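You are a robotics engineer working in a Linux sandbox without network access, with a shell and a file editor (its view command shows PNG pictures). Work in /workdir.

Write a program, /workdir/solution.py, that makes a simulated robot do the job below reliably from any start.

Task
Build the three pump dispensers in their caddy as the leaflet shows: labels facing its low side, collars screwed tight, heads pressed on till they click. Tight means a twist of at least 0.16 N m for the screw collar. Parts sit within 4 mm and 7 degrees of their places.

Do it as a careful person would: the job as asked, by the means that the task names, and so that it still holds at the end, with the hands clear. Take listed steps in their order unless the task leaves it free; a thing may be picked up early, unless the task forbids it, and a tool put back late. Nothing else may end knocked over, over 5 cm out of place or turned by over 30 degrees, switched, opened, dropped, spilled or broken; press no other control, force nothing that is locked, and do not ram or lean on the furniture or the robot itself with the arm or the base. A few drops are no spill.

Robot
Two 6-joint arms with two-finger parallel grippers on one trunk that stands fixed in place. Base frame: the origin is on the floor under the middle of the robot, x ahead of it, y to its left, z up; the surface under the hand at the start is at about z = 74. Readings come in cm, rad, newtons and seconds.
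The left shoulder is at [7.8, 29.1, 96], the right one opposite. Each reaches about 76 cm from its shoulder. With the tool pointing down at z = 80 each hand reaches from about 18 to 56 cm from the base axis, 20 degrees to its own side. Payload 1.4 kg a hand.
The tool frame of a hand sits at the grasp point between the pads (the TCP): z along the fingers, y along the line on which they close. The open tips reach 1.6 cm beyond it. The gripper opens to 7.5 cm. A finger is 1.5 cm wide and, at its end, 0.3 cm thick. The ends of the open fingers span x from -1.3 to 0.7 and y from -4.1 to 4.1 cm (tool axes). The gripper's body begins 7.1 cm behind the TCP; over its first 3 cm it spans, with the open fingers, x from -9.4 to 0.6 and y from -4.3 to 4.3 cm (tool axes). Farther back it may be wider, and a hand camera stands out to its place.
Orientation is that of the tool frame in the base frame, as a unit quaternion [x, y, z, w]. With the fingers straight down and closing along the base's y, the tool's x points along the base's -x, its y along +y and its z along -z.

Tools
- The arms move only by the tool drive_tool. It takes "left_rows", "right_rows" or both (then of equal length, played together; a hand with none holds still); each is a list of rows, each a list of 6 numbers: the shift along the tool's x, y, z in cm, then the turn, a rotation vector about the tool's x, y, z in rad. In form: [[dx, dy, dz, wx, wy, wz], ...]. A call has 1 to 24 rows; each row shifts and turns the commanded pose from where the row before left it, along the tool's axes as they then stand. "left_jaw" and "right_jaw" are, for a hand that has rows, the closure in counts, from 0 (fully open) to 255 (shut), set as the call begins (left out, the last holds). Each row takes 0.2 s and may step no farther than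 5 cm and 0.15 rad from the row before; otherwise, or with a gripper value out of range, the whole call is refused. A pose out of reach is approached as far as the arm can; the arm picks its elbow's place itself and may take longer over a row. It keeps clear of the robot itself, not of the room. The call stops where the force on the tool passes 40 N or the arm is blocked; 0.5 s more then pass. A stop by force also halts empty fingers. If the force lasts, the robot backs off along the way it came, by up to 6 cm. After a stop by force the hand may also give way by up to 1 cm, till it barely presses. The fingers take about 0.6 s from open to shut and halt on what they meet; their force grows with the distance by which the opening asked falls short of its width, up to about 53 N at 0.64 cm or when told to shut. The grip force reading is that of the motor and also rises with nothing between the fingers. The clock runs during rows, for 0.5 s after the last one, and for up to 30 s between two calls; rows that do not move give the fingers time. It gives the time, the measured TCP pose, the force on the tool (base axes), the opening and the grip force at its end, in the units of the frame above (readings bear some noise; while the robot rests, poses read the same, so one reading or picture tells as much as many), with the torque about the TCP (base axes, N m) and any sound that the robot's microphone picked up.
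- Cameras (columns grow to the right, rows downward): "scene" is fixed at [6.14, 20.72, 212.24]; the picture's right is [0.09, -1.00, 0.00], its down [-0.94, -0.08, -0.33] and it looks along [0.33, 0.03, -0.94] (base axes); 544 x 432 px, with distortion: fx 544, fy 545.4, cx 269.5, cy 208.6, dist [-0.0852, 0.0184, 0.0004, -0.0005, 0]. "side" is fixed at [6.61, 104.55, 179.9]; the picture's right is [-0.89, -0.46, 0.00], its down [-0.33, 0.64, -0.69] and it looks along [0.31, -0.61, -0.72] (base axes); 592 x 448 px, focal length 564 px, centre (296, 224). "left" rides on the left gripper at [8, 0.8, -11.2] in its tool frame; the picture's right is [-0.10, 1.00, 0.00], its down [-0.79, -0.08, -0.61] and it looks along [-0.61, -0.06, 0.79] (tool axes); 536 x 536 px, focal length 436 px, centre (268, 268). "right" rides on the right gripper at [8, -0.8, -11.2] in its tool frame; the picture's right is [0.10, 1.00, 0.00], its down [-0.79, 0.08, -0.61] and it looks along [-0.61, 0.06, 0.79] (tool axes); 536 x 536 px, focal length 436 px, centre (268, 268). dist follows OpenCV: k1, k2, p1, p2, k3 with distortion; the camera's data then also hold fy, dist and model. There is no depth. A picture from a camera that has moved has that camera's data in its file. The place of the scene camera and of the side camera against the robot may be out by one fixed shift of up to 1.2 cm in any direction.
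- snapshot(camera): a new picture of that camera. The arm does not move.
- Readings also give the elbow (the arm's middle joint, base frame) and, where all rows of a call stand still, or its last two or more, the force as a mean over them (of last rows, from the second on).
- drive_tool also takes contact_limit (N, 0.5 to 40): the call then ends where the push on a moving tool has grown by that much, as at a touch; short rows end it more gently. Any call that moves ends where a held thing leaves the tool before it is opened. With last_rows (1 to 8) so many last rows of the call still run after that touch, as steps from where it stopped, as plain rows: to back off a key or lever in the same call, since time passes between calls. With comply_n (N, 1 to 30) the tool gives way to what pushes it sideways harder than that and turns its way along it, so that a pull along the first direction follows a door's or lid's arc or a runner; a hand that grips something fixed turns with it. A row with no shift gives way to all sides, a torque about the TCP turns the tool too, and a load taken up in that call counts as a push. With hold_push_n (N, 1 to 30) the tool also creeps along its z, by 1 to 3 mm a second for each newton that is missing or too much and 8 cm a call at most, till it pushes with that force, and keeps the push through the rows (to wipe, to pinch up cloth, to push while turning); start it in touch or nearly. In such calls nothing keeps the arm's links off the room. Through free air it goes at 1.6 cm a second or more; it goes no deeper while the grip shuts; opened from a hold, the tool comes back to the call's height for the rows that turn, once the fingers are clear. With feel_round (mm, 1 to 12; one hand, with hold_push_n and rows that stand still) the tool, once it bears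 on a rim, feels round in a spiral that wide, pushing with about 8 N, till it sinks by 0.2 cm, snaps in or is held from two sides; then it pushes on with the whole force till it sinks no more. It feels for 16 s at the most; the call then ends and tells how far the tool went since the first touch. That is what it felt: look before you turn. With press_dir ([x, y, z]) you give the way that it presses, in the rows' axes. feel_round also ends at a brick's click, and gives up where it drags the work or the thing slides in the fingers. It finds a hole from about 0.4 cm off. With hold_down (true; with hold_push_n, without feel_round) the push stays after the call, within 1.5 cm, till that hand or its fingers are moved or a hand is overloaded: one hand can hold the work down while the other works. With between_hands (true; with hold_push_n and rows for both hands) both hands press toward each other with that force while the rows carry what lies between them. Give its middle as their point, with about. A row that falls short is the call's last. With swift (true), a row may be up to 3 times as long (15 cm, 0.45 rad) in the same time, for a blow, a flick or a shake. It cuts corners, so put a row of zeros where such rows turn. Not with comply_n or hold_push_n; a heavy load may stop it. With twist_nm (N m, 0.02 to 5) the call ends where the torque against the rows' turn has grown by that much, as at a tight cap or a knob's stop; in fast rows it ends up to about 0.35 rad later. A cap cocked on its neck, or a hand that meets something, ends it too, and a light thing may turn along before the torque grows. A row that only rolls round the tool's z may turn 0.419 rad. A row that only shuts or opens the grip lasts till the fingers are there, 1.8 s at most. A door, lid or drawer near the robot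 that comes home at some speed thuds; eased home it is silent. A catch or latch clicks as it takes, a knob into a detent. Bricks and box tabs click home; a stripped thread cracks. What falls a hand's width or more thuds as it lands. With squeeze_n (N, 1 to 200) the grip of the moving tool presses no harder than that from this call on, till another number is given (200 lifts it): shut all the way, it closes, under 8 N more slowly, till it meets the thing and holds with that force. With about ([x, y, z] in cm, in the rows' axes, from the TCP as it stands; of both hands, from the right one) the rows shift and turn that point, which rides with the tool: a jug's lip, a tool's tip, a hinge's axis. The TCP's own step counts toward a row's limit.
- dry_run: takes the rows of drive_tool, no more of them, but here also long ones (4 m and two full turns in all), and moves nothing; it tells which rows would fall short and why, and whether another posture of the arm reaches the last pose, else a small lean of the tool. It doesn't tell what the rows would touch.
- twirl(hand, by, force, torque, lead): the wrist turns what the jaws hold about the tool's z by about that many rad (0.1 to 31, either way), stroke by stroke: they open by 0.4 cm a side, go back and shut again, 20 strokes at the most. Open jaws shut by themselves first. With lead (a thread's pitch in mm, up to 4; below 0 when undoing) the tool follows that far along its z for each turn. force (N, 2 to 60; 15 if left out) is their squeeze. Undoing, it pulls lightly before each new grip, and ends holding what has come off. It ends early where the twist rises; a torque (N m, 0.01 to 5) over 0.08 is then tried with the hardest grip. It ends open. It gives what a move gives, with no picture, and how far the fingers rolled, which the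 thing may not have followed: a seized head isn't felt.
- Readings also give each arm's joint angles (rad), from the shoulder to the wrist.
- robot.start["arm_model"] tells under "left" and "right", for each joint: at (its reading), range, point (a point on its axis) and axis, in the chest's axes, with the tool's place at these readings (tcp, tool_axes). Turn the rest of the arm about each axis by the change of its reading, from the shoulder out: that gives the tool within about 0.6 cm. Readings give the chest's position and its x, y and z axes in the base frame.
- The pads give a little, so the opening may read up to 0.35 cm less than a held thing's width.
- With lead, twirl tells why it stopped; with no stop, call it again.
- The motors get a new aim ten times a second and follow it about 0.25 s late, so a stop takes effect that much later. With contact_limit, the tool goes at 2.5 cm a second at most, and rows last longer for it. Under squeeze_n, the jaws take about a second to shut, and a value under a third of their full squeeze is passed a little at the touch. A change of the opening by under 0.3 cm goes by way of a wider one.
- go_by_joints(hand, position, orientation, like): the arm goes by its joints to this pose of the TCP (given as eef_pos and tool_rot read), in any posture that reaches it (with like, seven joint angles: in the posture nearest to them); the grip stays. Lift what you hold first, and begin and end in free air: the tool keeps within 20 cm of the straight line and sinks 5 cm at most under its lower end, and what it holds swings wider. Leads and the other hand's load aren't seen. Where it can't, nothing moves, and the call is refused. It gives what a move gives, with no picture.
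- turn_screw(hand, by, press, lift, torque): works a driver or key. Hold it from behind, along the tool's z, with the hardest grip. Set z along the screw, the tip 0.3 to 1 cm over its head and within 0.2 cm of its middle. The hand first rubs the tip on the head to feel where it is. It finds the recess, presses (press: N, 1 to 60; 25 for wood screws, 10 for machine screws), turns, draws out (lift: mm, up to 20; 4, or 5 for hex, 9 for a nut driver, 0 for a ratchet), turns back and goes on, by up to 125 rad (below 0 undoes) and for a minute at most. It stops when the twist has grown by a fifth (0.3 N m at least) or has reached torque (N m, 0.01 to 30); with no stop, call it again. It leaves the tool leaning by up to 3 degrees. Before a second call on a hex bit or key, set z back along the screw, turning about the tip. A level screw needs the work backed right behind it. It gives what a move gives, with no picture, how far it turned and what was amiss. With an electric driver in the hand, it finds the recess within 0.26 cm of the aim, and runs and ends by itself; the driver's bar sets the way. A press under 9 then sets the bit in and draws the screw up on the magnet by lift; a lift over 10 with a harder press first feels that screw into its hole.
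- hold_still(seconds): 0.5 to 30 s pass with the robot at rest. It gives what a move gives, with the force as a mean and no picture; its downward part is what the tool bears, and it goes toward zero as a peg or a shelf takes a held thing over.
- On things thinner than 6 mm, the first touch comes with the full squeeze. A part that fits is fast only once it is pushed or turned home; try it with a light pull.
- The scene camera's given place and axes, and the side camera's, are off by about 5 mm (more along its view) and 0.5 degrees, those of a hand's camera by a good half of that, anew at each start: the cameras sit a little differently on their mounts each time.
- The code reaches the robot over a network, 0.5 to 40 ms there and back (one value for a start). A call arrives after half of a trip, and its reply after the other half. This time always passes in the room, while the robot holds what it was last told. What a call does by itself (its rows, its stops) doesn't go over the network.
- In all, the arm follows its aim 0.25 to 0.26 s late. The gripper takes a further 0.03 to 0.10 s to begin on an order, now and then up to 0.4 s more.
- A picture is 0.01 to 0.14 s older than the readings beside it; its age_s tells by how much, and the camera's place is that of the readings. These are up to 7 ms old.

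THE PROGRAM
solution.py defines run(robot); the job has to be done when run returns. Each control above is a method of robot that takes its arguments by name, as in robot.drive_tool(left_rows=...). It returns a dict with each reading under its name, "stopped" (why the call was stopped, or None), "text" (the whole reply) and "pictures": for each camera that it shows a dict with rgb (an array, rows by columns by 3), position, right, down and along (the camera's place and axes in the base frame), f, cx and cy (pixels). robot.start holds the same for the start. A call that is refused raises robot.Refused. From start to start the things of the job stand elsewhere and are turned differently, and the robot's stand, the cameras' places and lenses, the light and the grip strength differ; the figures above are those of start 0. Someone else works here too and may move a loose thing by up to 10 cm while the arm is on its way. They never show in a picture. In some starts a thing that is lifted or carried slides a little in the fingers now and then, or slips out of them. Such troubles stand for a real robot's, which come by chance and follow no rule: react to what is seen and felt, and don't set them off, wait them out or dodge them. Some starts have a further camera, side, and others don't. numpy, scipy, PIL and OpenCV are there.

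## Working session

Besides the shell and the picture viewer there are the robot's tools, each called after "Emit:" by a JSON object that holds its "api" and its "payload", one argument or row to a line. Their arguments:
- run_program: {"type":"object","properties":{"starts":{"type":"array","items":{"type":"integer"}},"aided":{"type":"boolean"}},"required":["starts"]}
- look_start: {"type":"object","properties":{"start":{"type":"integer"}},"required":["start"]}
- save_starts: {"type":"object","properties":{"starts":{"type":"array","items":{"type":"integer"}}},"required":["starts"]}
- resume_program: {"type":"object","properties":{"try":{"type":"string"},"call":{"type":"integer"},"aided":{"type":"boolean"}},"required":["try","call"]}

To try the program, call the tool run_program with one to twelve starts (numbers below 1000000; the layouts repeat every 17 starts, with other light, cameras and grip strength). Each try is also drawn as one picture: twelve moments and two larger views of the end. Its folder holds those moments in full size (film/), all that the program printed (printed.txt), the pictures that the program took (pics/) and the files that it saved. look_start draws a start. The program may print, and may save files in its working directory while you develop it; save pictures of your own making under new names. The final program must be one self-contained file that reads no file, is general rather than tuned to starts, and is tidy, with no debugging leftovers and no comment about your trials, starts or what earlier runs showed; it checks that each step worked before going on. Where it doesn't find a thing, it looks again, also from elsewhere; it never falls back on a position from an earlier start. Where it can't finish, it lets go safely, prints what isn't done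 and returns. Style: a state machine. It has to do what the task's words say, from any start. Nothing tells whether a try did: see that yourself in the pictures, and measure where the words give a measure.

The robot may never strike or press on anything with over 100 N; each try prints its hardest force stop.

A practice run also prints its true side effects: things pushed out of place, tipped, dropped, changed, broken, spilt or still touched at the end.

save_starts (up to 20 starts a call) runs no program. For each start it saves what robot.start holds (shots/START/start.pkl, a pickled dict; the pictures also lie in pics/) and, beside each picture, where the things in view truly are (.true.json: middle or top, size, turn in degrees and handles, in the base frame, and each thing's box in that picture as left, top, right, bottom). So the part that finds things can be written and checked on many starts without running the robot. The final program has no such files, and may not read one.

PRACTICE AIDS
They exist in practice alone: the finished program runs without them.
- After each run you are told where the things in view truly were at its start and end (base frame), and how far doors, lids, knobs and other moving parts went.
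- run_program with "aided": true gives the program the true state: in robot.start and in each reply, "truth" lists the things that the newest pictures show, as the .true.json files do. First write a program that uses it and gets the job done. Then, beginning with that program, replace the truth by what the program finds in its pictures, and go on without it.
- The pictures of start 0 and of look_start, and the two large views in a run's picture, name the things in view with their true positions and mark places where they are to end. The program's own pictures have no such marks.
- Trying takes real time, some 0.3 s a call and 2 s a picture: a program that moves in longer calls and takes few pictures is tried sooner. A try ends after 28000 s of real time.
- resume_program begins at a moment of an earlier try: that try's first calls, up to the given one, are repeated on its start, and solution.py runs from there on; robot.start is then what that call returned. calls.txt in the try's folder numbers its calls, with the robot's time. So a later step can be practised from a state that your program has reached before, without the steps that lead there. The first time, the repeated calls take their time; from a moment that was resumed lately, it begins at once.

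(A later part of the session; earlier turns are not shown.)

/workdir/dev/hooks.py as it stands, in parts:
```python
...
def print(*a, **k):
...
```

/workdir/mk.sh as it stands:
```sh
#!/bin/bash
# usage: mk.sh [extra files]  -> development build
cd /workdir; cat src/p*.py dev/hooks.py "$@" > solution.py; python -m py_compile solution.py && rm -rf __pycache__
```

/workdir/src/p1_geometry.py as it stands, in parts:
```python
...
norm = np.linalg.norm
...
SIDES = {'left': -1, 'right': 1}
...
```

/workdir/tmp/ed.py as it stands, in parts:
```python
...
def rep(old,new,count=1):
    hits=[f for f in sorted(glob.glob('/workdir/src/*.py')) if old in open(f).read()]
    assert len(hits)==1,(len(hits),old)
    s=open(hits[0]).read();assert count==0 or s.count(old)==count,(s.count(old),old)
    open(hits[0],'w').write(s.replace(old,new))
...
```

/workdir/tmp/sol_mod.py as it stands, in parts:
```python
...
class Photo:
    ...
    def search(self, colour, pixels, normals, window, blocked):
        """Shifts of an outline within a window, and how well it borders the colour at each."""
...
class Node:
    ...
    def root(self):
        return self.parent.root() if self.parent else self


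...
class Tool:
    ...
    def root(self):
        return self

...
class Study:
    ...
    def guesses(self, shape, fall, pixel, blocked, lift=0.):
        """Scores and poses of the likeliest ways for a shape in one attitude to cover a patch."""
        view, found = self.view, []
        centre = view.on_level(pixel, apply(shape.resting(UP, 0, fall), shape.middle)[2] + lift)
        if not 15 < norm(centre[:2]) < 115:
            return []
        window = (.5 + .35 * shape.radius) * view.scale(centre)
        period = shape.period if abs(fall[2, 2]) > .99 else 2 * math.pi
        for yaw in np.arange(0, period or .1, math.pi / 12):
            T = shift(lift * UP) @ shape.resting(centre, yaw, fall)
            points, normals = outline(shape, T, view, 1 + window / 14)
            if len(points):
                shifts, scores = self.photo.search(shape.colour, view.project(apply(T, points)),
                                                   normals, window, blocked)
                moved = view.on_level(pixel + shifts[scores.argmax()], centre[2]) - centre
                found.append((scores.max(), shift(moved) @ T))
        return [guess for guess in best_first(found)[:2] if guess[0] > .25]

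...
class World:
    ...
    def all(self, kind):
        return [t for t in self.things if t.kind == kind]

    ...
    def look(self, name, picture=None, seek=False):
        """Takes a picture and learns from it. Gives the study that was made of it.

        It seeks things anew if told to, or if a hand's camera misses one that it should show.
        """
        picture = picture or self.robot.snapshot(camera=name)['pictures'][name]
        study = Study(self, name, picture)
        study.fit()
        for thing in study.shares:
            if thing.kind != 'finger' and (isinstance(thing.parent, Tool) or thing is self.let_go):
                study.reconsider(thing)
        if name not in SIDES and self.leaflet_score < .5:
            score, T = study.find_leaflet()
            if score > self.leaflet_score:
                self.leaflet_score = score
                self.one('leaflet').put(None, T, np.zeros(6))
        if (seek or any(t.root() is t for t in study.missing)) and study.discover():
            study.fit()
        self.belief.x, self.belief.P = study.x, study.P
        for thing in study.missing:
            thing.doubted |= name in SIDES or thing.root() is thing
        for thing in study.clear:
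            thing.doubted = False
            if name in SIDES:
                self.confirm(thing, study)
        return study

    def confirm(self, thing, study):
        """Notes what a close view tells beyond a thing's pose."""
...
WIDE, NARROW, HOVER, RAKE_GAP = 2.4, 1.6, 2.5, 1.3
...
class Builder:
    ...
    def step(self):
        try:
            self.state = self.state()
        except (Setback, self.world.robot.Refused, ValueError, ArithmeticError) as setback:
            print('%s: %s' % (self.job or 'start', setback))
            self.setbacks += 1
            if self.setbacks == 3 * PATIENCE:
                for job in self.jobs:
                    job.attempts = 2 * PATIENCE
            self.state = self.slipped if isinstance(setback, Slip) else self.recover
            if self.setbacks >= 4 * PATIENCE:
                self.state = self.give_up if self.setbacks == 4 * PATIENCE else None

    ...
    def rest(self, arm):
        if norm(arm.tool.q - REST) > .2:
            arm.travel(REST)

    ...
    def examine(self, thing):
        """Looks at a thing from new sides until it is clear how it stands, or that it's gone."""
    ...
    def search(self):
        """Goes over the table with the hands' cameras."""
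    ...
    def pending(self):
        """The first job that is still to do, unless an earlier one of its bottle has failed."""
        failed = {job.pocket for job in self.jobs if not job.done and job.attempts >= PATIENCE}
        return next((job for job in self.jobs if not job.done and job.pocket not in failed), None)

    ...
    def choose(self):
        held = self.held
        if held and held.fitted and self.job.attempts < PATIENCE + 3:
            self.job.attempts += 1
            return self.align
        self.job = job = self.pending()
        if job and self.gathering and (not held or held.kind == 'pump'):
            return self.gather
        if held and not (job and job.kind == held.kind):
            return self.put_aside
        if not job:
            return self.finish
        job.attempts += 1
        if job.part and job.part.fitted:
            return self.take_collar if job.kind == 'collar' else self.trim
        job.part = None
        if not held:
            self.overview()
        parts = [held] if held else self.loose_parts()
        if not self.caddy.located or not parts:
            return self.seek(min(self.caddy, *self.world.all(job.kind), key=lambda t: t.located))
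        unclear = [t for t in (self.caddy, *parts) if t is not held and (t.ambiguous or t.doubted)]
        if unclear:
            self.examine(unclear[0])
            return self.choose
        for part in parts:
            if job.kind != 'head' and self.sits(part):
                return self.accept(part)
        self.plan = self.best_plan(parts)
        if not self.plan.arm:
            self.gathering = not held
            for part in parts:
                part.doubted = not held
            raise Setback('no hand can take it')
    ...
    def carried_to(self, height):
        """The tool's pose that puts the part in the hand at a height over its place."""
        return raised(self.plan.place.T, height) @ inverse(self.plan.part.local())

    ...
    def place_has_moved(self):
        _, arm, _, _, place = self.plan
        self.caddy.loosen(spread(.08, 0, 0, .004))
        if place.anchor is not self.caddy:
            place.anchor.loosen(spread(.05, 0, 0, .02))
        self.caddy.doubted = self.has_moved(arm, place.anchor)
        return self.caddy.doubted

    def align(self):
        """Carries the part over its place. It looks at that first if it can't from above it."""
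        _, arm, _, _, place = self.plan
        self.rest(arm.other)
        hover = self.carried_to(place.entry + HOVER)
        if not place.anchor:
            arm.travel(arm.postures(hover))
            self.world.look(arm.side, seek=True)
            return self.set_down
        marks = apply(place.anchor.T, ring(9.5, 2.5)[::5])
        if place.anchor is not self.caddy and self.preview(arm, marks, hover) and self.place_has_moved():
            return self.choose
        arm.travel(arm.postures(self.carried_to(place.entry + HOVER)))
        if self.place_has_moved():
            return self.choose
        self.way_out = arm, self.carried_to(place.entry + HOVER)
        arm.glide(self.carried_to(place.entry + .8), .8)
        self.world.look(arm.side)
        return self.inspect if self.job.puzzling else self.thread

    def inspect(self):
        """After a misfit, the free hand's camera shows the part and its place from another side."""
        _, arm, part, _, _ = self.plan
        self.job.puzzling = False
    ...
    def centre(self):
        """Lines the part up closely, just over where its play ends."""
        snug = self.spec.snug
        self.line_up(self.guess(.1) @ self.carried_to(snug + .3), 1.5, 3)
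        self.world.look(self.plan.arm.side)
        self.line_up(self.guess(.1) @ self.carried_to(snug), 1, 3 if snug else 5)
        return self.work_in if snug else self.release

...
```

```bash
cd /workdir; cat src/p7_plans.py
```

```text
# ------------------------------------------------------------------------------------- plans

class Part(NamedTuple):
    """How a kind of part is held and fitted. Heights are along its own axis."""
    floor: float    # the fingertips stay above this height
    ceiling: float  # or below this one, when they come from the other end
    width: float    # width between the fingers
    squeeze: float
    seat: float     # height of its place above the bottom of the bottle
    entry: float    # height above its place at which it may first touch
    snug: float     # height above its place from which it has hardly any play
    leans: tuple    # attitudes, besides upright and its falls, in which it may be put on the table


PARTS = {
    **{colour: Part(10.55, 12., 2.42, 45, 0., 3.2, 0., ((90, 90),)) for colour in COLOURS},
    'seal': Part(.68, .58, 2.42, 40, 11.4, .85, .85, ((0, 17), (0, 100))),
    'pump': Part(.45, 1.85, 1.49, 45, 12.65, 11.2, 3.2, ((0, 29), (0, 57))),
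    'collar': Part(.5, 1.7, 3.18, 35, 11.6, 5.05, 1.45, ((0, 17), (0, 100), (0, 180))),
    'head': Part(.45, 1.65, 2.4, 45, 15.4, 1.3, 1.3, ((0, 17), (0, -17), (0, 100), (0, -100))),
}
HEADINGS, TILTS = np.meshgrid(np.radians(np.arange(0, 360, 10)), np.radians(np.arange(-180, 180, 5)),
                              indexing='ij')
WIDE, NARROW, HOVER, RAKE_GAP = 2.4, 1.6, 2.5, 1.3
REST = np.array([-2.1, -.05, 1.4, 1.3, 1.57, 0])


class Place(NamedTuple):
    """Where a part is to be put: a pose on the caddy or a bottle, or on the table (no anchor)."""
    anchor: Thing
    local: np.ndarray
    entry: float

    @property
    def T(self):
        return self.anchor.T @ self.local if self.anchor else self.local


class Plan(NamedTuple):
    """One carry or drag of a part. grip is the pose of the tool in the frame of the part."""
    cost: float
    arm: Arm = None
    part: Thing = None
    grip: np.ndarray = None
    place: Place = None


def cheapest(plans):
    return min([Plan(math.inf), *plans], key=lambda plan: plan.cost)


def beside_nozzle(kind, headings):
    """1 where the fingers close across a head's nozzle, and 0 where they close along it."""
    return abs(np.sin(headings)) if kind == 'head' else 1.


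def grips(kind, headings, tilts):
    """Poses of the tool in the frame of a part. Fingers under a head's nozzle take its skirt."""
    R, spec = tool_axes(headings, tilts), PARTS[kind]
    tip = .55 * abs(np.cos(tilts)) + .56 * abs(np.sin(tilts))
    height = np.where(abs(tilts) < 2.2, spec.floor + tip, spec.ceiling - tip)
    height = np.where(beside_nozzle(kind, headings) > .6, height, np.maximum(-np.cos(tilts) / 2, 0))
    return pose(R, np.multiply.outer(height, UP) - R @ PAD)


def raised(T, height):
    return shift(height * UP) @ T


def withdrawn(T):
    """The pose from which the hand comes to a grip, and to which it leaves."""
    return raised(T, 1.5) @ shift((0, 0, -4))


def lift_of(part):
    """The rise that frees a part from where it rests."""
    return PARTS[part.kind].entry + 1.3 if isinstance(part.parent, Thing) else HOVER


def awkwardness(room, poses, opening, allowed=True, margin=.8, loads=()):
    """Cost of each column of tool poses: infinite if one of them is out of reach or not free."""
    hand = hand_balls(opening, loads)
    hand[:, 3] -= ramp(hand[:, 2], -4, -1)
    cost = np.where(allowed & (poses[0][..., 2, 2] < .2), 0., np.inf)
    for T in poses:
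        rows = np.isfinite(cost)
        q = room.tool.joints_for(T[rows])
        gaps = room.clearance(q, hand)
        cramped = ramp(np.minimum(q - LOWEST, HIGHEST - q), .35, 0)
        here = (cramped ** 2).sum(1) + 3 * ramp(q[:, 2], .9, .3) ** 2 + 2 * ramp(gaps, 2.5, .1) ** 2
        free = (gaps > margin) & within_limits(q, .06)
        cost[rows] = np.where(free, np.maximum(cost[rows], here), np.inf)
    return cost


def grip_costs(arm, part, T, lift, spare, ignore, allowed=True):
    """Cost of each heading and tilt for a part at T, with room to come, go and lift it."""
    T = T @ grips(part.kind, HEADINGS, TILTS)
    slant, beside = abs(T[..., 2, 1]), beside_nozzle(part.kind, HEADINGS)
    allowed = allowed & (slant < .5) & ((beside > .6) | (TILTS < -.9) | (TILTS > 1.55))
    cost = awkwardness(Room(arm, ignore, False), [T, withdrawn(T), raised(T, lift)],
                       PARTS[part.kind].width + spare, allowed)
    return cost + 3 * slant + 2.5 * ramp(beside, .95, .6) ** 2


def pick_costs(arm, part):
    """Cost of each grip on a part where it is. One that is in a hand keeps the grip it has."""
    if not isinstance(part.parent, Tool):
        misgiving = part.failures * arm.random.uniform(1, 3, HEADINGS.shape)
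        return grip_costs(arm, part, part.T, lift_of(part), WIDE, []) + misgiving
    likeness = np.einsum('htij,ji->ht', tool_axes(HEADINGS, TILTS), part.local()[:3, :3])
    return np.where((likeness == likeness.max()) & (part.parent is arm.tool), 0., np.inf)


def place_costs(arm, part, place, allowed=True):
    """Cost of each grip for putting a part in a place."""
    cost = grip_costs(arm, part, place.T, place.entry + HOVER, NARROW, [part], allowed)
    if place.anchor:
        return cost + 3 * (TILTS - .1) ** 2
    return cost + np.interp(place.T[2, 2], (.4, .5, .9, .92, .99), (8, 30, 30, 4, 0))


def fitting_costs(arm, part, place):
    """The same, but more where the tilt can't be a bit off, as after a slide in the fingers."""
    cost = place_costs(arm, part, place)
    return cost + 2 * np.isinf(np.roll(cost, 1, 1) + np.roll(cost, -1, 1))


def best_carry(arm, part, picks, place, places):
    """The cheapest grip that serves at the start and at the place, in any turn that looks alike."""
    count = len(HEADINGS)
    turns = [0] if part.kind == 'head' else [0, count // 2] if part.kind in COLOURS else range(count)
    costs = np.array([picks + np.roll(places, -k, 0) for k in turns])
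    k, *grip = np.unravel_index(costs.argmin(), costs.shape)
    return Plan(costs.min(), arm, part, grips(part.kind, HEADINGS[tuple(grip)], TILTS[tuple(grip)]),
                place._replace(local=place.local @ standing((0, 0, 0), HEADINGS[turns[k], 0])))


def carry_to(part, picks, place):
    """The cheapest way for either arm to take a part to a place."""
    return cheapest(best_carry(arm, part, costs, place,
                               place_costs(arm, part, place, np.isfinite(costs).any(0)))
                    for arm, costs in picks.items() if np.isfinite(costs).any())


def on_table(world, points, border):
    """Which points lie within a border round the span of all places where something has stood."""
    known = np.array(world.footprints + [(35, -10), (45, 40)] * (border > 10))
    return np.all((points[:, :2] > known.min(0) - border) & (points[:, :2] < known.max(0) + border), 1)


def table_spots(world, step, border):
    x, y = grid(np.arange(-20, 90, step), np.arange(-100, 110, step))
    spots = np.c_[x, y, 0 * x + TABLE]
    reach = np.min([norm(spots - base_of(sign), axis=1) for sign in SIDES.values()], 0)
    return spots[on_table(world, spots, border) & (reach < 88)]


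def room_round(world, points, ignore):
    """Distance from points to the nearest thing."""
    return distance_to([t for t in [*world.things, world.trunk] if t.located and t is not ignore],
                       points)


def rack_places(world):
    """The free holes of the rack."""
    rack, pumps = world.one('rack'), [pump for pump in world.all('pump') if pump.located]
    holes = [Place(rack, shift((x, 0, RACK_TOP)), PARTS['pump'].entry) for x in RACK_HOLES]
    return [hole for hole in holes if rack.located
            and not any(pump.parent is rack and gap(pump.T, hole.T)[0] < 3 for pump in pumps)]


def attitudes(part):
    """The ways in which one turn of the hand can put a part on the table, leaning no further."""
    falls = [EYE] * (part.kind != 'pump') + part.shape.falls
    falls += [attitude(*lean) for lean in PARTS[part.kind].leans]
    if isinstance(part.parent, Tool):
        tilt = math.pi - lean_of(part.local())
        return [fall for fall in falls if part.kind == 'pump' or abs(lean_of(fall) - tilt) < 1.6]
    if part.kind == 'pump':
        return part.shape.falls
    return [fall for fall in falls if -.15 < lean_of(part.T) - lean_of(fall) < 1.8]


def relay_places(world, part, toward):
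    """Poses on free spots of the table, or in the rack, where a part can wait for a better grip."""
    spots, shape = table_spots(world, 2., 0), part.shape
    free = room_round(world, spots + 1.5 * UP, part) - shape.radius
    reach = np.array([norm((spots - base_of(sign))[:, :2], axis=1) for sign in SIDES.values()])
    detour = norm(spots - part.p, axis=1) + norm(spots - toward, axis=1)
    merit = np.minimum(free, 9) - abs(reach - 38).min(0) / 4 - detour / 25 - 1e3 * (free < 2.5)
    chosen = []
    for shared in (0, 1) * 3:
        k = (merit - shared * reach.max(0) / 2).argmax()
        chosen += [spots[k]] * bool(merit[k] > -500)
        merit = merit - 1e3 * (norm(spots - spots[k], axis=1) < 9)
    places = [Place(None, shape.resting(spot, yaw, fall), .5)
              for fall in attitudes(part) for spot in chosen
              for yaw in np.arange(0, 6.2 if shape.period or lean_of(fall) else .1, math.pi / 6)]
    return places + (rack_places(world) if part.kind == 'pump' else [])


def plan_relay(part, picks, goal, fittings):
    """Puts a part down so that it can be fitted from there, or else so that it leans less.

    A head that can only be taken by its skirt may go on its stem askew, to be turned there.
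    """
    plan, arm = Plan(math.inf), next(iter(picks))
    places = relay_places(arm.world, part, goal.T[:3, 3])
    if part.kind == 'head' and all(np.isinf(costs[:, abs(TILTS[0]) < .8]).all()
                                   for costs in picks.values()):
        places += [goal._replace(local=goal.local @ standing((0, 0, 0), yaw))
                   for yaw in np.linspace(-1.75, 1.75, 8)]
    for place in places:
        carry = carry_to(part, picks, place)
        if carry.cost + 3 < plan.cost:
            onward = cheapest(
                best_carry(arm, part, grip_costs(arm, part, place.T, place.entry + 2, WIDE, [part],
                                                 np.isfinite(costs).any(0)), goal, costs)
                for arm, costs in fittings.items() if np.isfinite(costs).any()).cost
            if place.T[2, 2] > part.T[2, 2] + .3 or isinstance(part.parent, Tool):
                onward = min(onward, 25)
            elif part.T[2, 2] < .9:
                onward = min(onward, arm.random.uniform(40, 50))
            plan = cheapest([plan, carry._replace(cost=carry.cost + onward + 3)])
    return plan


@contextlib.contextmanager
def filled(caddy):
    """Lets the caddy take up the room that it will need when the dispensers are built."""
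    empty, caddy.shape = caddy.shape, FULL_CADDY
    try:
        yield
    finally:
        caddy.shape = empty


def plan_aside(arms, part):
    """Takes a part to a spot where it's easy to get at, even when the caddy is full."""
    world, picks = arms[0].world, {arm: pick_costs(arm, part) for arm in arms}
    with filled(world.one('caddy')):
        return cheapest(carry_to(part, picks, place)
                        for place in relay_places(world, part, world.one('caddy').p))


def trouble(arms, part, move=0 * UP):
    """Cost of the tenth best grip on a part, or on the part after a move."""
    return np.sort([grip_costs(arm, part, shift(move) @ part.T, HOVER, WIDE, [part])
                    for arm in arms], axis=None)[9]


def remote(arms, part):
    """Whether a part is so hard to grip that it should first be brought nearer."""
    return trouble(arms, part) > (3 if part.kind in SMALL and part.T[2, 2] > .9 else 9)


def handle(part):
    """The point of a part's axis where it is best pushed, and its radius there."""
    if part.kind in COLOURS:
        return apply(part.T, UP * (2 if part.T[2, 2] > .9 else 5)), 3.1
    if part.kind == 'pump':
        return part.p, 1.2
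    return apply(part.T, part.shape.middle * (1, 0, 1)), PARTS[part.kind].width / 2


def drag_moves(arms, part):
    """Free straight ways that bring a part nearer to where it's easy to grip, and what is left."""
    world, ways = arms[0].world, turn(2, np.arange(0, 6.2, .2))[..., 0]
    moves = np.vstack([length * ways for length in (4, 7, 10, 14, 18, 23)])
    shares, (start, _) = np.linspace(0, 1.1, 12)[:, None], handle(part)
    rooms = np.array([room_round(world, start + shares * move, part) for move in moves])
    free = rooms.min(1) > np.minimum(min(part.shape.radius + .5, 4), rooms[:, 0] - .3)
    moves = moves[free & on_table(world, start + moves, 10)]
    costs = np.array([3 * trouble(arms, part, move) for move in moves])
    costs = costs + 25 * ~on_table(world, start + moves, 6)
    now, *left = [np.min(costs + norm(moves - move, axis=1), initial=np.inf)
                  for move in (0 * UP, *moves)]
    return [(move, cost) for move, cost in zip(moves, left) if cost < now - 2]


def flank_starts(part):
    """Poses in which the flank of the shut fingers lies on a part's top edge.

    Gives them with the ways in which they pull, their leeway to pull askew, and their costs. The
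    fingers reach over the part and bear on its far edge, so that it can't tip.
    """
    top, radius = handle(part)
    top[2] = apply(part.T, part.shape.points)[:, 2].max()
    R = tool_axes(*grid(np.arange(0, 6.28, .09), np.arange(.14, 1.3, .05), np.arange(-2.2, 2.3, .1)))
    lower = np.c_[np.ones(len(R)), -np.sign(R[:, 2, 1]), np.ones(len(R))]
    normals = (R @ (lower * (0, .985, .17))[..., None])[..., 0]
    ways, down = normals * (1, 1, 0) / norm(normals[:, :2], axis=1)[:, None], -normals[:, 2]
    edge = top - ways * radius
    costs = 2 * (ways * R[..., 0]).sum(1) ** 2 + 2 * ramp(down, .5, .1)
    return (pose(R, edge - (R @ (lower * FLANK)[..., None])[..., 0]), ways,
            .07 + .25 * ramp(down, .6, .85) * (part.kind != 'seal'),
            np.where((down > .1) & (down < .97), costs, np.inf))


def rake_starts(part):
    """The same for a pump whose tube stands beside a part, to push it where fingers can't."""
    headings, sides, leans, spins = grid(np.arange(0, 6.2, .2), np.arange(0, 6.2, .79),
                                         np.arange(.05, 1.3, .2), np.arange(0, 6.2, .3))
    R = turn(2, sides) @ turn(1, leans) @ turn(2, spins + .04 * sides - sides)
    ways, (middle, radius) = turn(2, headings)[..., 0], handle(part)
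    tips = middle - ways * (radius + RAKE_GAP) - max(1, .6 * radius) * R[..., 2]
    tips[:, 2] = middle[2] - .25 * (middle[2] - TABLE)
    gaps = [piece.distance(apply(inverse(part.T), tips + way)) - .06 * along
            for piece in part.shape.pieces for along in (0, 1, 2, 4, 7)
            for way in (along * R[..., 2], along * R[..., 2] + .8 * UP)]
    return (pose(R, tips - PUMP_TIP * R[..., 2]), ways, .01,
            np.where(np.min(gaps, 0) > .8, 2 * leans ** 2, np.inf))


def plan_drag(arm, part, moves, pump=None):
    """Draws a part along the table with the fingers, or with a pump that lies so in the hand.

    The plan's grip is the pose of the hand, or of the pump, against the part's position.
    """
    probes, ways, leeway, costs = flank_starts(part) if pump is None else rake_starts(part)
    starts, hand = probes, dict(opening=0, margin=.15)
    if pump is not None:
        starts = probes @ inverse(pump)
        hand = dict(opening=PARTS['pump'].width, margin=1., loads=[(SHAPES['pump'], pump)])
    room, plans = Room(arm, [part], False), []
    useful = np.any([1 - ways @ move / norm(move) < leeway for move, _ in moves], 0)
    costs = costs + awkwardness(Room(arm, (), False) if part.kind in COLOURS else room,
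                                [starts, raised(starts, 2), raised(starts, 4)],
                                allowed=useful & np.isfinite(costs), **hand)
    costs += part.failures * arm.random.uniform(0, 1, len(costs))
    for move, left in moves:
        askew = (1 - ways @ move / norm(move)) / leeway
        total = np.where(askew < 1, costs + 2 * askew, np.inf)
        rows = np.argsort(total)[:min(150, np.isfinite(total).sum())]
        if len(rows):
            poses = [shift(share * move) @ starts[rows] for share in (1, .75, .5, .25)]
            total = total[rows] + awkwardness(room, [*poses, raised(poses[0], 4)], **hand)
            plans.append(Plan(total.min() + left / 2 + norm(move) / 8, arm, part,
                              shift(-part.p) @ probes[rows[total.argmin()]],
                              Place(None, shift(move) @ part.T, 0.)))
    return cheapest(plans)


def plan_borrow(arm, part, moves):
    """Takes a pump out of the rack with the grip that serves best for raking a part."""
    rack, plans = arm.world.one('rack'), []
    holes = {pump: Place(rack, pump.local(), PARTS['pump'].entry) for pump in arm.world.all('pump')
             if pump.located and pump.parent is rack}
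    picks = {pump: pick_costs(arm, pump) + fitting_costs(arm, pump, hole).min(0) / 2
             for pump, hole in holes.items()}
    for column in np.flatnonzero(abs(TILTS[0] - .7) < .6)[::2] if picks else ():
        pump = min(picks, key=lambda pump: picks[pump][:, column].min())
        row = picks[pump][:, column].argmin()
        if np.isfinite(picks[pump][row, column]):
            grip = grips('pump', HEADINGS[row, column], TILTS[row, column])
            cost = picks[pump][row, column] + plan_drag(arm, part, moves, inverse(grip)).cost
            plans.append(Plan(cost, arm, pump, grip, holes[pump]))
    return cheapest(plans)


def plan_fetch(arms, part):
    """Brings a part that is hard to grip to an easier spot, by the surest means at hand."""
    holder = next((arm for arm in arms if arm.load), None)
    plan = Plan(math.inf) if holder else plan_aside(arms, part)
    moves = drag_moves(arms, part) if plan.cost > 4 and remote(arms, part) else []
    if not moves:
        return plan
    if holder:
        return plan_drag(holder, part, moves, holder.load.local())
    if part.kind not in COLOURS:
        plan = cheapest([plan, *(plan_drag(arm, part, moves) for arm in arms)])
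    if plan.cost < 5:
        return plan
    return cheapest([plan, *(plan_borrow(arm, part, moves) for arm in arms)])


class Strokes(NamedTuple):
    """The tilt of the hand that screws a collar, and the headings between which it can turn."""
    cost: float
    arm: Arm
    tilt: float
    first: float
    last: float


def plan_strokes(arm, collar):
    """The longest free sweep of a hand round a collar, clockwise from its first heading."""
    T = standing(collar.p) @ grips('collar', HEADINGS, TILTS)
    costs = awkwardness(Room(arm, [collar], False), [T, raised(T, -.6)], PARTS['collar'].width + NARROW,
                        abs(TILTS) < 1.3)
    leaves = np.isfinite(awkwardness(Room(arm, [collar], False), [withdrawn(T)],
                                     PARTS['collar'].width + NARROW, np.isfinite(costs)))
    best, total, step = Strokes(math.inf, arm, 0., 0., 0.), np.where(leaves, costs, np.inf), HEADINGS[1, 0]
    for count in range(1, 16):
        total = total + np.roll(np.where(leaves, costs, np.inf), count, 0)
        here = total / (count + 1) + 3 * (TILTS - .2) ** 2 + 4 / (count * step)
        k = np.unravel_index(here.argmin(), here.shape)
        if here[k] < best.cost:
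            best = Strokes(here[k], arm, TILTS[k], HEADINGS[k], HEADINGS[k] - count * step)
    return best


def viewpoints(arm, room, target, distance, near):
    """Free postures from which the arm's camera shows a point, past its load, with their costs."""
    tool, camera = arm.tool, arm.world.cameras[arm.side].local()
    outward = math.atan2(*(target - base_of(tool.sign))[1::-1])
    turns, tilts, ranges, asides = grid(np.arange(-1.8, 1.9, .3), np.arange(-.7, 1.2, .2),
                                        distance * np.array([1, 1.25, 1.6, 2.1]),
                                        (-.25, .25) if arm.load else (0,))
    R = tool_axes(outward + turns, tilts)
    rays = np.c_[asides, 0 * asides - .24, np.sqrt(.94 - asides ** 2)]
    rays = (R @ camera[:3, :3] @ rays[..., None])[..., 0]
    eyes = target - ranges[:, None] * rays
    q = tool.joints_for(pose(R, eyes - R @ camera[:3, 3]))
    cost = (ranges / distance + 2 * ramp(rays[:, 2], -.75, -.2)
            + norm((q - tool.q if near is None else 4 * (q - near)) * LEVERS, axis=1) / 150)
    free = room.clearance(q, arm.balls()) > min(3 + 2 * tool.doubt(), FAR - .1)
    free &= (rays[:, 2] < -.15) & within_limits(q, .12)
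    return q[free], rays[free], cost[free]


def best_view(arm, points, distance, thing=None, near=None):
    """Cost and posture of the arm's best view of some points, unlike earlier views of that thing.

    The other arm is taken to make way, unless it holds the thing.
    """
    world, best, target = arm.world, (np.inf, None), points.mean(0)
    holder = [arm.other.tool] if thing and thing is arm.other.load else []
    bodies = [body for body in world.bodies(world.cameras[arm.side])
              if body.root() in holder or not isinstance(body.root(), Tool)]
    postures, rays, costs = viewpoints(arm, Room(arm, (), bool(holder)), target, distance, near)
    costs = costs + 2 * bool(arm.load)
    for eye in thing.viewpoints if thing else ():
        costs = costs + 2 * ramp(rays @ (target - eye) / norm(target - eye), .8, 1)
    if thing and thing.ambiguous:
        costs = costs + ramp(rays[:, 2], -.85, -.97)
        costs = costs + 2 * ramp(abs(rays @ thing.T[:3, 2]), .7, .3) * (thing.kind == 'collar')
    for k in np.argsort(costs)[:60]:
        if costs[k] > best[0]:
            break
        view = arm.view_from(postures[k])
        scenery = Scenery(view, bodies, holder, world.belief.x)
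        best = min(best, (costs[k] + 5 * scenery.hides(points, None, thing).mean(), postures[k]),
                   key=lambda offer: offer[0])
    return best
```

```bash
cd /workdir; python - <<'E'
import re,glob
rows=[]
for f in glob.glob('runs/02[23]_*/log.txt'):
    for l in open(f):
        m=re.search(r'\[(\d+) .*END (\S+) facing (\S+) scale (\S+) votes (\S+) (\w+) collar true .* tilt (\d+) err \[(.*?)\] dyaw \S+ lean (\S+)',l)
        if m:
            n,v,fa,sc,vo,w,t,e,le=m.groups()
            rows.append((f[5:15],int(n),float(v),float(fa),float(sc),float(vo),w,int(t),float(le)))
import numpy as np
from collections import defaultdict
g=defaultdict(list)
for r in rows:
    w=np.clip((abs(r[3])*r[4]-5)/7,0,1)
    if w<.15 or r[2]==0: continue
    right=abs(r[7]-r[8])<60
    g[(r[6],'seen top' if (r[3]>0)==right else 'seen bottom','belief right' if right else 'belief WRONG')].append((round(r[2]/w,1),r[0][-6:],r[1]))
for k,v in g.items():
    a=np.array([x[0] for x in v]); print(k,len(v),'mean %.2f'%a.mean(),'neg',(a<0).sum(), [x for x in v if (x[0]<.2)==(k[2]=='belief right')][:14])
E
for s in 3 7; do echo "#### $s"; grep "PRINT\|DROP\|RELAY\|DRAG\|POISE" runs/023_start$s/log.txt | cut -c1-150 | head -50; done
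```

```text
('table', 'seen top', 'belief right') 181 mean 0.98 neg 2 [(np.float64(-0.4), 'start3', 493), (np.float64(-0.9), 'start3', 556)]
('held', 'seen top', 'belief right') 42 mean 0.83 neg 0 [(np.float64(0.0), 'start7', 605), (np.float64(0.1), 'start7', 658), (np.float64(0.0), 'start4', 553)]
('on', 'seen top', 'belief right') 9 mean 0.77 neg 0 []
('table', 'seen bottom', 'belief WRONG') 4 mean -1.00 neg 4 []
('table', 'seen bottom', 'belief right') 44 mean 0.90 neg 2 [(np.float64(-1.0), 'start4', 610), (np.float64(-1.0), 'start4', 708)]
('held', 'seen bottom', 'belief right') 6 mean 0.47 neg 1 [(np.float64(-1.0), 'start4', 697)]
#### 3
[18 57s] == approach green bottle left cost 0.64 tilt 30 collar [59.98 14.81 74.  ] RELAY [30. 52. 74.] 
[36 96s] DROP collar [46.72 37.19 93.07] lean 1
[38 100s] PRINT green bottle: the collar slipped out of the left hand
[40 105s]   POISE 0.00 -> 1.00 collar true [50.1 34.5 75.1] yaw -13.0 tilt 180 err [-0.98 -0.08  0.  ] dyaw 0.0 lean 180.0
[53 135s] DROP green [53.57 24.99 81.38] lean 2
[55 139s] PRINT green bottle: the green slipped out of the left hand
[61 156s]   POISE 0.00 -> 0.50 green true [50.8 23.7 82.2] yaw -100.0 tilt 48 err [-0.97 -0.1  -0.12] dyaw -0.7 lean 47.3
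[65 165s]   POISE 0.50 -> 1.00 green true [50.8 23.7 82.2] yaw -100.0 tilt 48 err [-0.95 -0.12  0.  ] dyaw -0.5 lean 47.3
[149 328s] DROP blue [63.81 43.75 76.64] lean 2
[151 330s] PRINT blue bottle: the blue slipped out of the left hand
[155 338s]   POISE 0.00 -> 1.00 blue true [57.8 41.5 76.5] yaw 108.0 tilt 90 err [-0.96 -0.12  0.05] dyaw 0.2 lean 89.8
[157 343s] == approach blue bottle left cost 3.59 tilt -40 blue [62.62 43.32 76.52] RELAY [34.  6. 74.] 
[229 495s] DROP seal [41.79  0.01 86.53] lean 1
[231 498s] PRINT seal of the green bottle: the seal slipped out of the left hand
[235 507s]   POISE 0.00 -> 0.79 seal true [42.1  1.4 75. ] yaw -18.0 tilt 68 err [-0.91  0.07  0.08] dyaw -0.0 lean 69.0
[237 511s]   POISE 0.79 -> 1.79 seal true [42.1  1.4 75. ] yaw -18.0 tilt 68 err [-1.    0.    0.09] dyaw -0.0 lean 67.8
[483 1002s]   POISE 0.00 -> 1.00 collar true [ 38.2 -47.7  75.1] yaw -135.0 tilt 0 err [-0.94 -0.03  0.  ] dyaw -0.0 lean 0.0
[526 1080s] == approach collar of the blue bottle left cost 15.32 tilt -135 collar [49.13 34.43 76.16] RELAY [40.54 47.06 75.92] 
[551 1147s]   POISE 0.00 -> 1.00 collar true [41.3 47.7 75.6] yaw 30.0 tilt 90 err [-0.91 -0.09  0.  ] dyaw -0.0 lean 89.4
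[615 1366s] DROP head [41.08 12.41 87.06] lean 16
[617 1369s] PRINT head of the green bottle: the head slipped out of the left hand
[621 1383s]   POISE 0.00 -> 1.00 head true [40.4 11.7 75.1] yaw 10.0 tilt 0 err [-0.92 -0.03  0.  ] dyaw 0.1 lean 0.0
[651 1487s] == approach head of the brown bottle right cost 4.05 tilt -30 head [ 41.29 -14.86  74.  ] RELAY [27.23  1.34 74.  ] 
[711 1664s] == approach head of the blue bottle right cost 5.28 tilt -20 head [ 30.54 -21.28  74.  ] RELAY [27.23 -8.66 74.  ] 
[767 1810s] PRINT All three dispensers are built.
#### 7
[15 51s] == approach green bottle left cost 1.17 tilt 45 head [61.18 -0.75 74.  ] RELAY [39.23 -2.66 74.  ] 
[30 86s] DROP head [41.74  4.32 94.14] lean 2
[32 89s] PRINT green bottle: the head slipped out of the left hand
[34 94s]   POISE 0.00 -> 1.00 head true [42.2 17.7 74.9] yaw 61.0 tilt 83 err [ 0.48  0.03 -0.02] dyaw 48.4 lean 84.6
[34 110s] == approach green bottle left cost 6.14 tilt 22 head [40.8  17.93 75.07] DRAG [40.68 21.93 75.07] 
[46 146s]   POISE 0.70 -> 1.70 head true [41.7 21.6 74.9] yaw 61.0 tilt 84 err [ 0.46  0.04 -0.02] dyaw 52.1 lean 84.8
[46 148s] == approach green bottle left cost 13.96 tilt 105 head [40.27 21.72 75.08] RELAY [30.48  3.08 75.07] 
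[65 189s]   POISE 0.00 -> 1.00 head true [31.3  2.1 74.9] yaw 28.0 tilt 84 err [ 0.45  0.05 -0.02] dyaw 51.7 lean 84.5
[237 520s] DROP seal [38.11 42.71 89.61] lean 3
[239 523s] PRINT seal of the blue bottle: the seal slipped out of the left hand
[243 533s]   POISE 0.00 -> 1.00 seal true [37.5 42.6 74.6] yaw 101.0 tilt 0 err [ 0.4  -0.02  0.04] dyaw -0.0 lean 0.0
[322 671s] DROP pump [ 50.73   6.23 101.47] lean 9
[324 673s] PRINT pump of the brown bottle: the pump slipped out of the left hand
[328 683s]   POISE 0.00 -> 1.00 pump true [57.7 10.7 74.9] yaw -70.0 tilt 85 err [ 0.36 -0.02  0.05] dyaw -0.0 lean 84.7
[341 702s] PRINT pump of the brown bottle: the pump slipped out of the left hand
[386 770s] == approach pump of the blue bottle left cost 2.06 tilt 40 pump [61.47 11.96 75.3 ] DRAG [60.56 15.85 75.3 ] 
[401 790s]   POISE 0.70 -> 1.70 pump true [57.2 12.8 74.9] yaw -63.0 tilt 85 err [0.35 0.09 0.07] dyaw 0.0 lean 84.7
[401 795s] == approach pump of the blue bottle left cost 1.88 tilt -40 pump [60.69 14.62 75.3 ] DRAG [57.74 17.32 75.3 ] 
[414 815s]   POISE 0.70 -> 1.70 pump true [55.2 13.7 74.9] yaw -62.0 tilt 85 err [0.32 0.13 0.07] dyaw 0.0 lean 84.7
[416 820s] == approach pump of the blue bottle left cost 15.83 tilt 110 pump [58.83 15.21 75.3 ] RELAY [34.2  57.12 75.22] 
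[443 862s] PRINT pump of the blue bottle: got no clear view of the pump
[450 885s] PRINT pump of the blue bottle: got no clear view of the pump
[459 904s] PRINT pump of the blue bottle: got no clear view of the pump
[473 943s] PRINT pump of the blue bottle: got no clear view of the pump
[484 972s] PRINT pump of the blue bottle: got no clear view of the pump
[489 984s]   POISE 0.00 -> 1.00 pump true [34.8 53.4 74.9] yaw 34.0 tilt 85 err [0.3  0.15 0.02] dyaw 0.0 lean 84.4
[581 1183s] DROP collar [38.15 26.36 95.23] lean 1
[583 1187s] PRINT collar of the brown bottle: the collar slipped out of the left hand
[587 1200s]   POISE 0.00 -> 0.85 collar true [37.1 26.5 75.1] yaw 82.0 tilt 0 err [ 0.26  0.09 -0.  ] dyaw 0.0 lean 0.0
[589 1208s]   POISE 0.85 -> 1.62 collar true [37.1 26.5 75.1] yaw 82.0 tilt 0 err [0.28 0.09 0.  ] dyaw 0.0 lean 0.0
[652 1441s] PRINT collar of the blue bottle: it caught on the rim
[749 1690s] == approach head of the blue bottle left cost 57.67 tilt 95 head [30.05  3.35 75.05] RELAY [32.92  2.48 75.07] 
[767 1734s]   POISE 0.00 -> 1.00 head true [33.7  4.  74.9] yaw 119.0 tilt 84 err [ 0.25  0.11 -0.02] dyaw 51.0 lean 84.5
[865 1988s] PRINT All three dispensers are built.
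```

```bash
cd /workdir/tmp; cat ed.py; sed -n '335,405p' ../src/p8_task.py
```

```text
import glob
def rep(old,new,count=1):
    hits=[f for f in sorted(glob.glob('/workdir/src/*.py')) if old in open(f).read()]
    assert len(hits)==1,(len(hits),old)
    s=open(hits[0]).read();assert count==0 or s.count(old)==count,(s.count(old),old)
    open(hits[0],'w').write(s.replace(old,new))
def between(a,b,new):
    hits=[f for f in sorted(glob.glob('/workdir/src/*.py')) if a in open(f).read()]
    assert len(hits)==1,(len(hits),a)
    s=open(hits[0]).read();assert s.count(a)==1,(s.count(a),a);i=s.index(a);j=len(s) if b is None else s.index(b,i+len(a))
    open(hits[0],'w').write(s[:i]+new+s[j:])
            arm.glide(self.beside(height))
            arm.settle(self.beside(height), point, spread(slack, .4, .06, .1), 3)
            if self.has_moved(arm, part):
                raise Setback('the %s is no longer where it was' % part.kind)
        start, slack = self.beside(0), (RAKE_GAP - .3) * bool(pump) * move / norm(move)
        if pump:
            move = move * min(1, RAKE_STROKE / norm(move)) + slack
            arm.glide(start)
            arm.settle(start, point, spread(.15, .2, .06, .1), 4)
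        pull = arm.postures(shift(np.linspace(0, 1, 18)[:, None] * move) @ start)
        arm.work([*arm.line(start, .4), *(pull + arm.strain(apply(start, PAD), 0 if pump else 2))])
        moved = apply(tool.T, point) - apply(start, point) - slack
        part.put(None, shift(moved * (1, 1, 0)) @ part.T, ON_TABLE)
        part.doubted, part.viewpoints = True, []
        part.votes, part.poise = part.votes * (part.kind != 'head'), .7
        self.world.tumbled.add(part.kind)
        self.leave(arm, shift(4 * UP - slack) @ tool.T)
        self.examine(part)
        part.failures -= int(norm(part.p - before) > 2)
        return self.choose

    def leave(self, arm, way_out):
        self.way_out = arm, way_out
        arm.retreat(way_out)
        self.way_out = None

    # ---- fitting

    @property
    def spec(self):
        return PARTS[self.plan.part.kind]

    @property
    def foot(self):
        """The lowest point of the part's axis, in the frame of the hand that holds it."""
        return apply(self.plan.part.local(), self.plan.part.shape.bottom * UP)

    def carried_to(self, height):
        """The tool's pose that puts the part in the hand at a height over its place."""
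        return raised(self.plan.place.T, height) @ inverse(self.plan.part.local())

    def offset(self):
        """How far the foot of the part is beside its place, and how far above it."""
        part, place = self.plan.part, self.plan.place
        error = apply(part.T, part.shape.bottom * UP) - apply(place.T, part.shape.bottom * UP)
        return norm(error[:2]), error[2]

    def guess(self, play):
        """A shift to another side after each misfit, in case the sight is out by about the play."""
        angle = 2.4 * self.job.misfits
        return shift(play * (self.job.misfits > 1) * np.array([math.cos(angle), math.sin(angle), 0]))

    def line_up(self, goal, leeway, tries):
        """Brings the foot of the part to a goal, and the part upright."""
        slack = spread(.08, .15, .02, .025 if self.plan.part.shape.period else .3)
        self.plan.arm.settle(goal, self.foot, leeway * slack, tries)

    def lower(self, height, push=0., sweep=0.):
        """Lowers the part to a height over its place, and pushes if it is held up.

        Then it turns the part by sweep, as far as there is room, and back again.
        """
        _, arm, part, _, place = self.plan
        goal, strain, axis = self.carried_to(height), arm.strain(part.p, push), place.T[:3, 3]
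        path = list(arm.line(goal, .4))
        path += [path[-1] + share * strain for share in (.3, .6, 1) if push]
        if sweep:
            poses = standing(axis, sweep * np.array([1, 2, 3, 2, 1]) / 3) @ shift(-axis) @ goal
            free = np.isfinite(awkwardness(Room(arm, [part], False), [poses], arm.tool.opening))
            path += [*(arm.tool.joints_for(poses[free]) + strain), path[-1]]
        arm.work(path)
```

```bash
cd /workdir; cp -r src src_v21; cd tmp; python - <<'E'
from ed import *
rep("""            thing.doubted = False
            if name in SIDES:
                self.confirm(thing, study)""","""            thing.doubted &= name not in SIDES and thing.root() is not thing
            if name in SIDES:
                self.confirm(thing, study)""")
rep("if not 15 < norm(centre[:2]) < 115:","if centre[0] < 10 or norm(centre[:2]) > 115:")
rep("""        self.job = job = self.pending()
""","""        for job in self.jobs:
            job.done = job.done and job.part.fitted
        self.job = job = self.pending()
""")
rep("""        unclear = [t for t in (self.caddy, *parts) if t is not held and (t.ambiguous or t.doubted)]
        if unclear:
            self.examine(unclear[0])
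            return self.choose
""","""        for thing in (self.caddy, *parts):
            if thing is not held and (thing.ambiguous or thing.doubted):
                self.examine(thing)
        parts = [part for part in parts if part.located]
""")
rep("""        _, arm, _, _, place = self.plan
        self.rest(arm.other)
        hover = self.carried_to(place.entry + HOVER)
""","""        _, arm, part, _, place = self.plan
        if part.kind == 'pump' and self.job.puzzling:
            return self.check_seal
        self.rest(arm.other)
        hover = self.carried_to(place.entry + HOVER)
""")
rep("""        return self.inspect if self.job.puzzling else self.thread

    def inspect(self):
        \"\"\"After a misfit, the free hand's camera shows the part and its place from another side.\"\"\"
""","""        return self.inspect if self.job.puzzling or part.kind == 'pump' else self.thread

    def check_seal(self):
        \"\"\"A pump that didn't go in as it should may have drawn the seal out with it.\"\"\"
        self.job.puzzling = False
        for seal in self.world.all('seal'):
            if seal.fitted and seal.parent is self.plan.place.anchor:
                self.examine(seal)
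        return self.align

    def inspect(self):
        \"\"\"The free hand's camera shows a pump, or a part after a misfit, from another side.\"\"\"
""")
E
cd ..; ./mk.sh
```

```text
(no output)
```

```bash
cd /workdir/tmp; python - <<'E'
from ed import *
rep("except (Setback, self.world.robot.Refused, ValueError, ArithmeticError) as setback:","except (Setback, self.world.robot.Refused, ValueError, LookupError, ArithmeticError) as setback:")
E
cd ..; ./mk.sh
```

```text
(no output)
```

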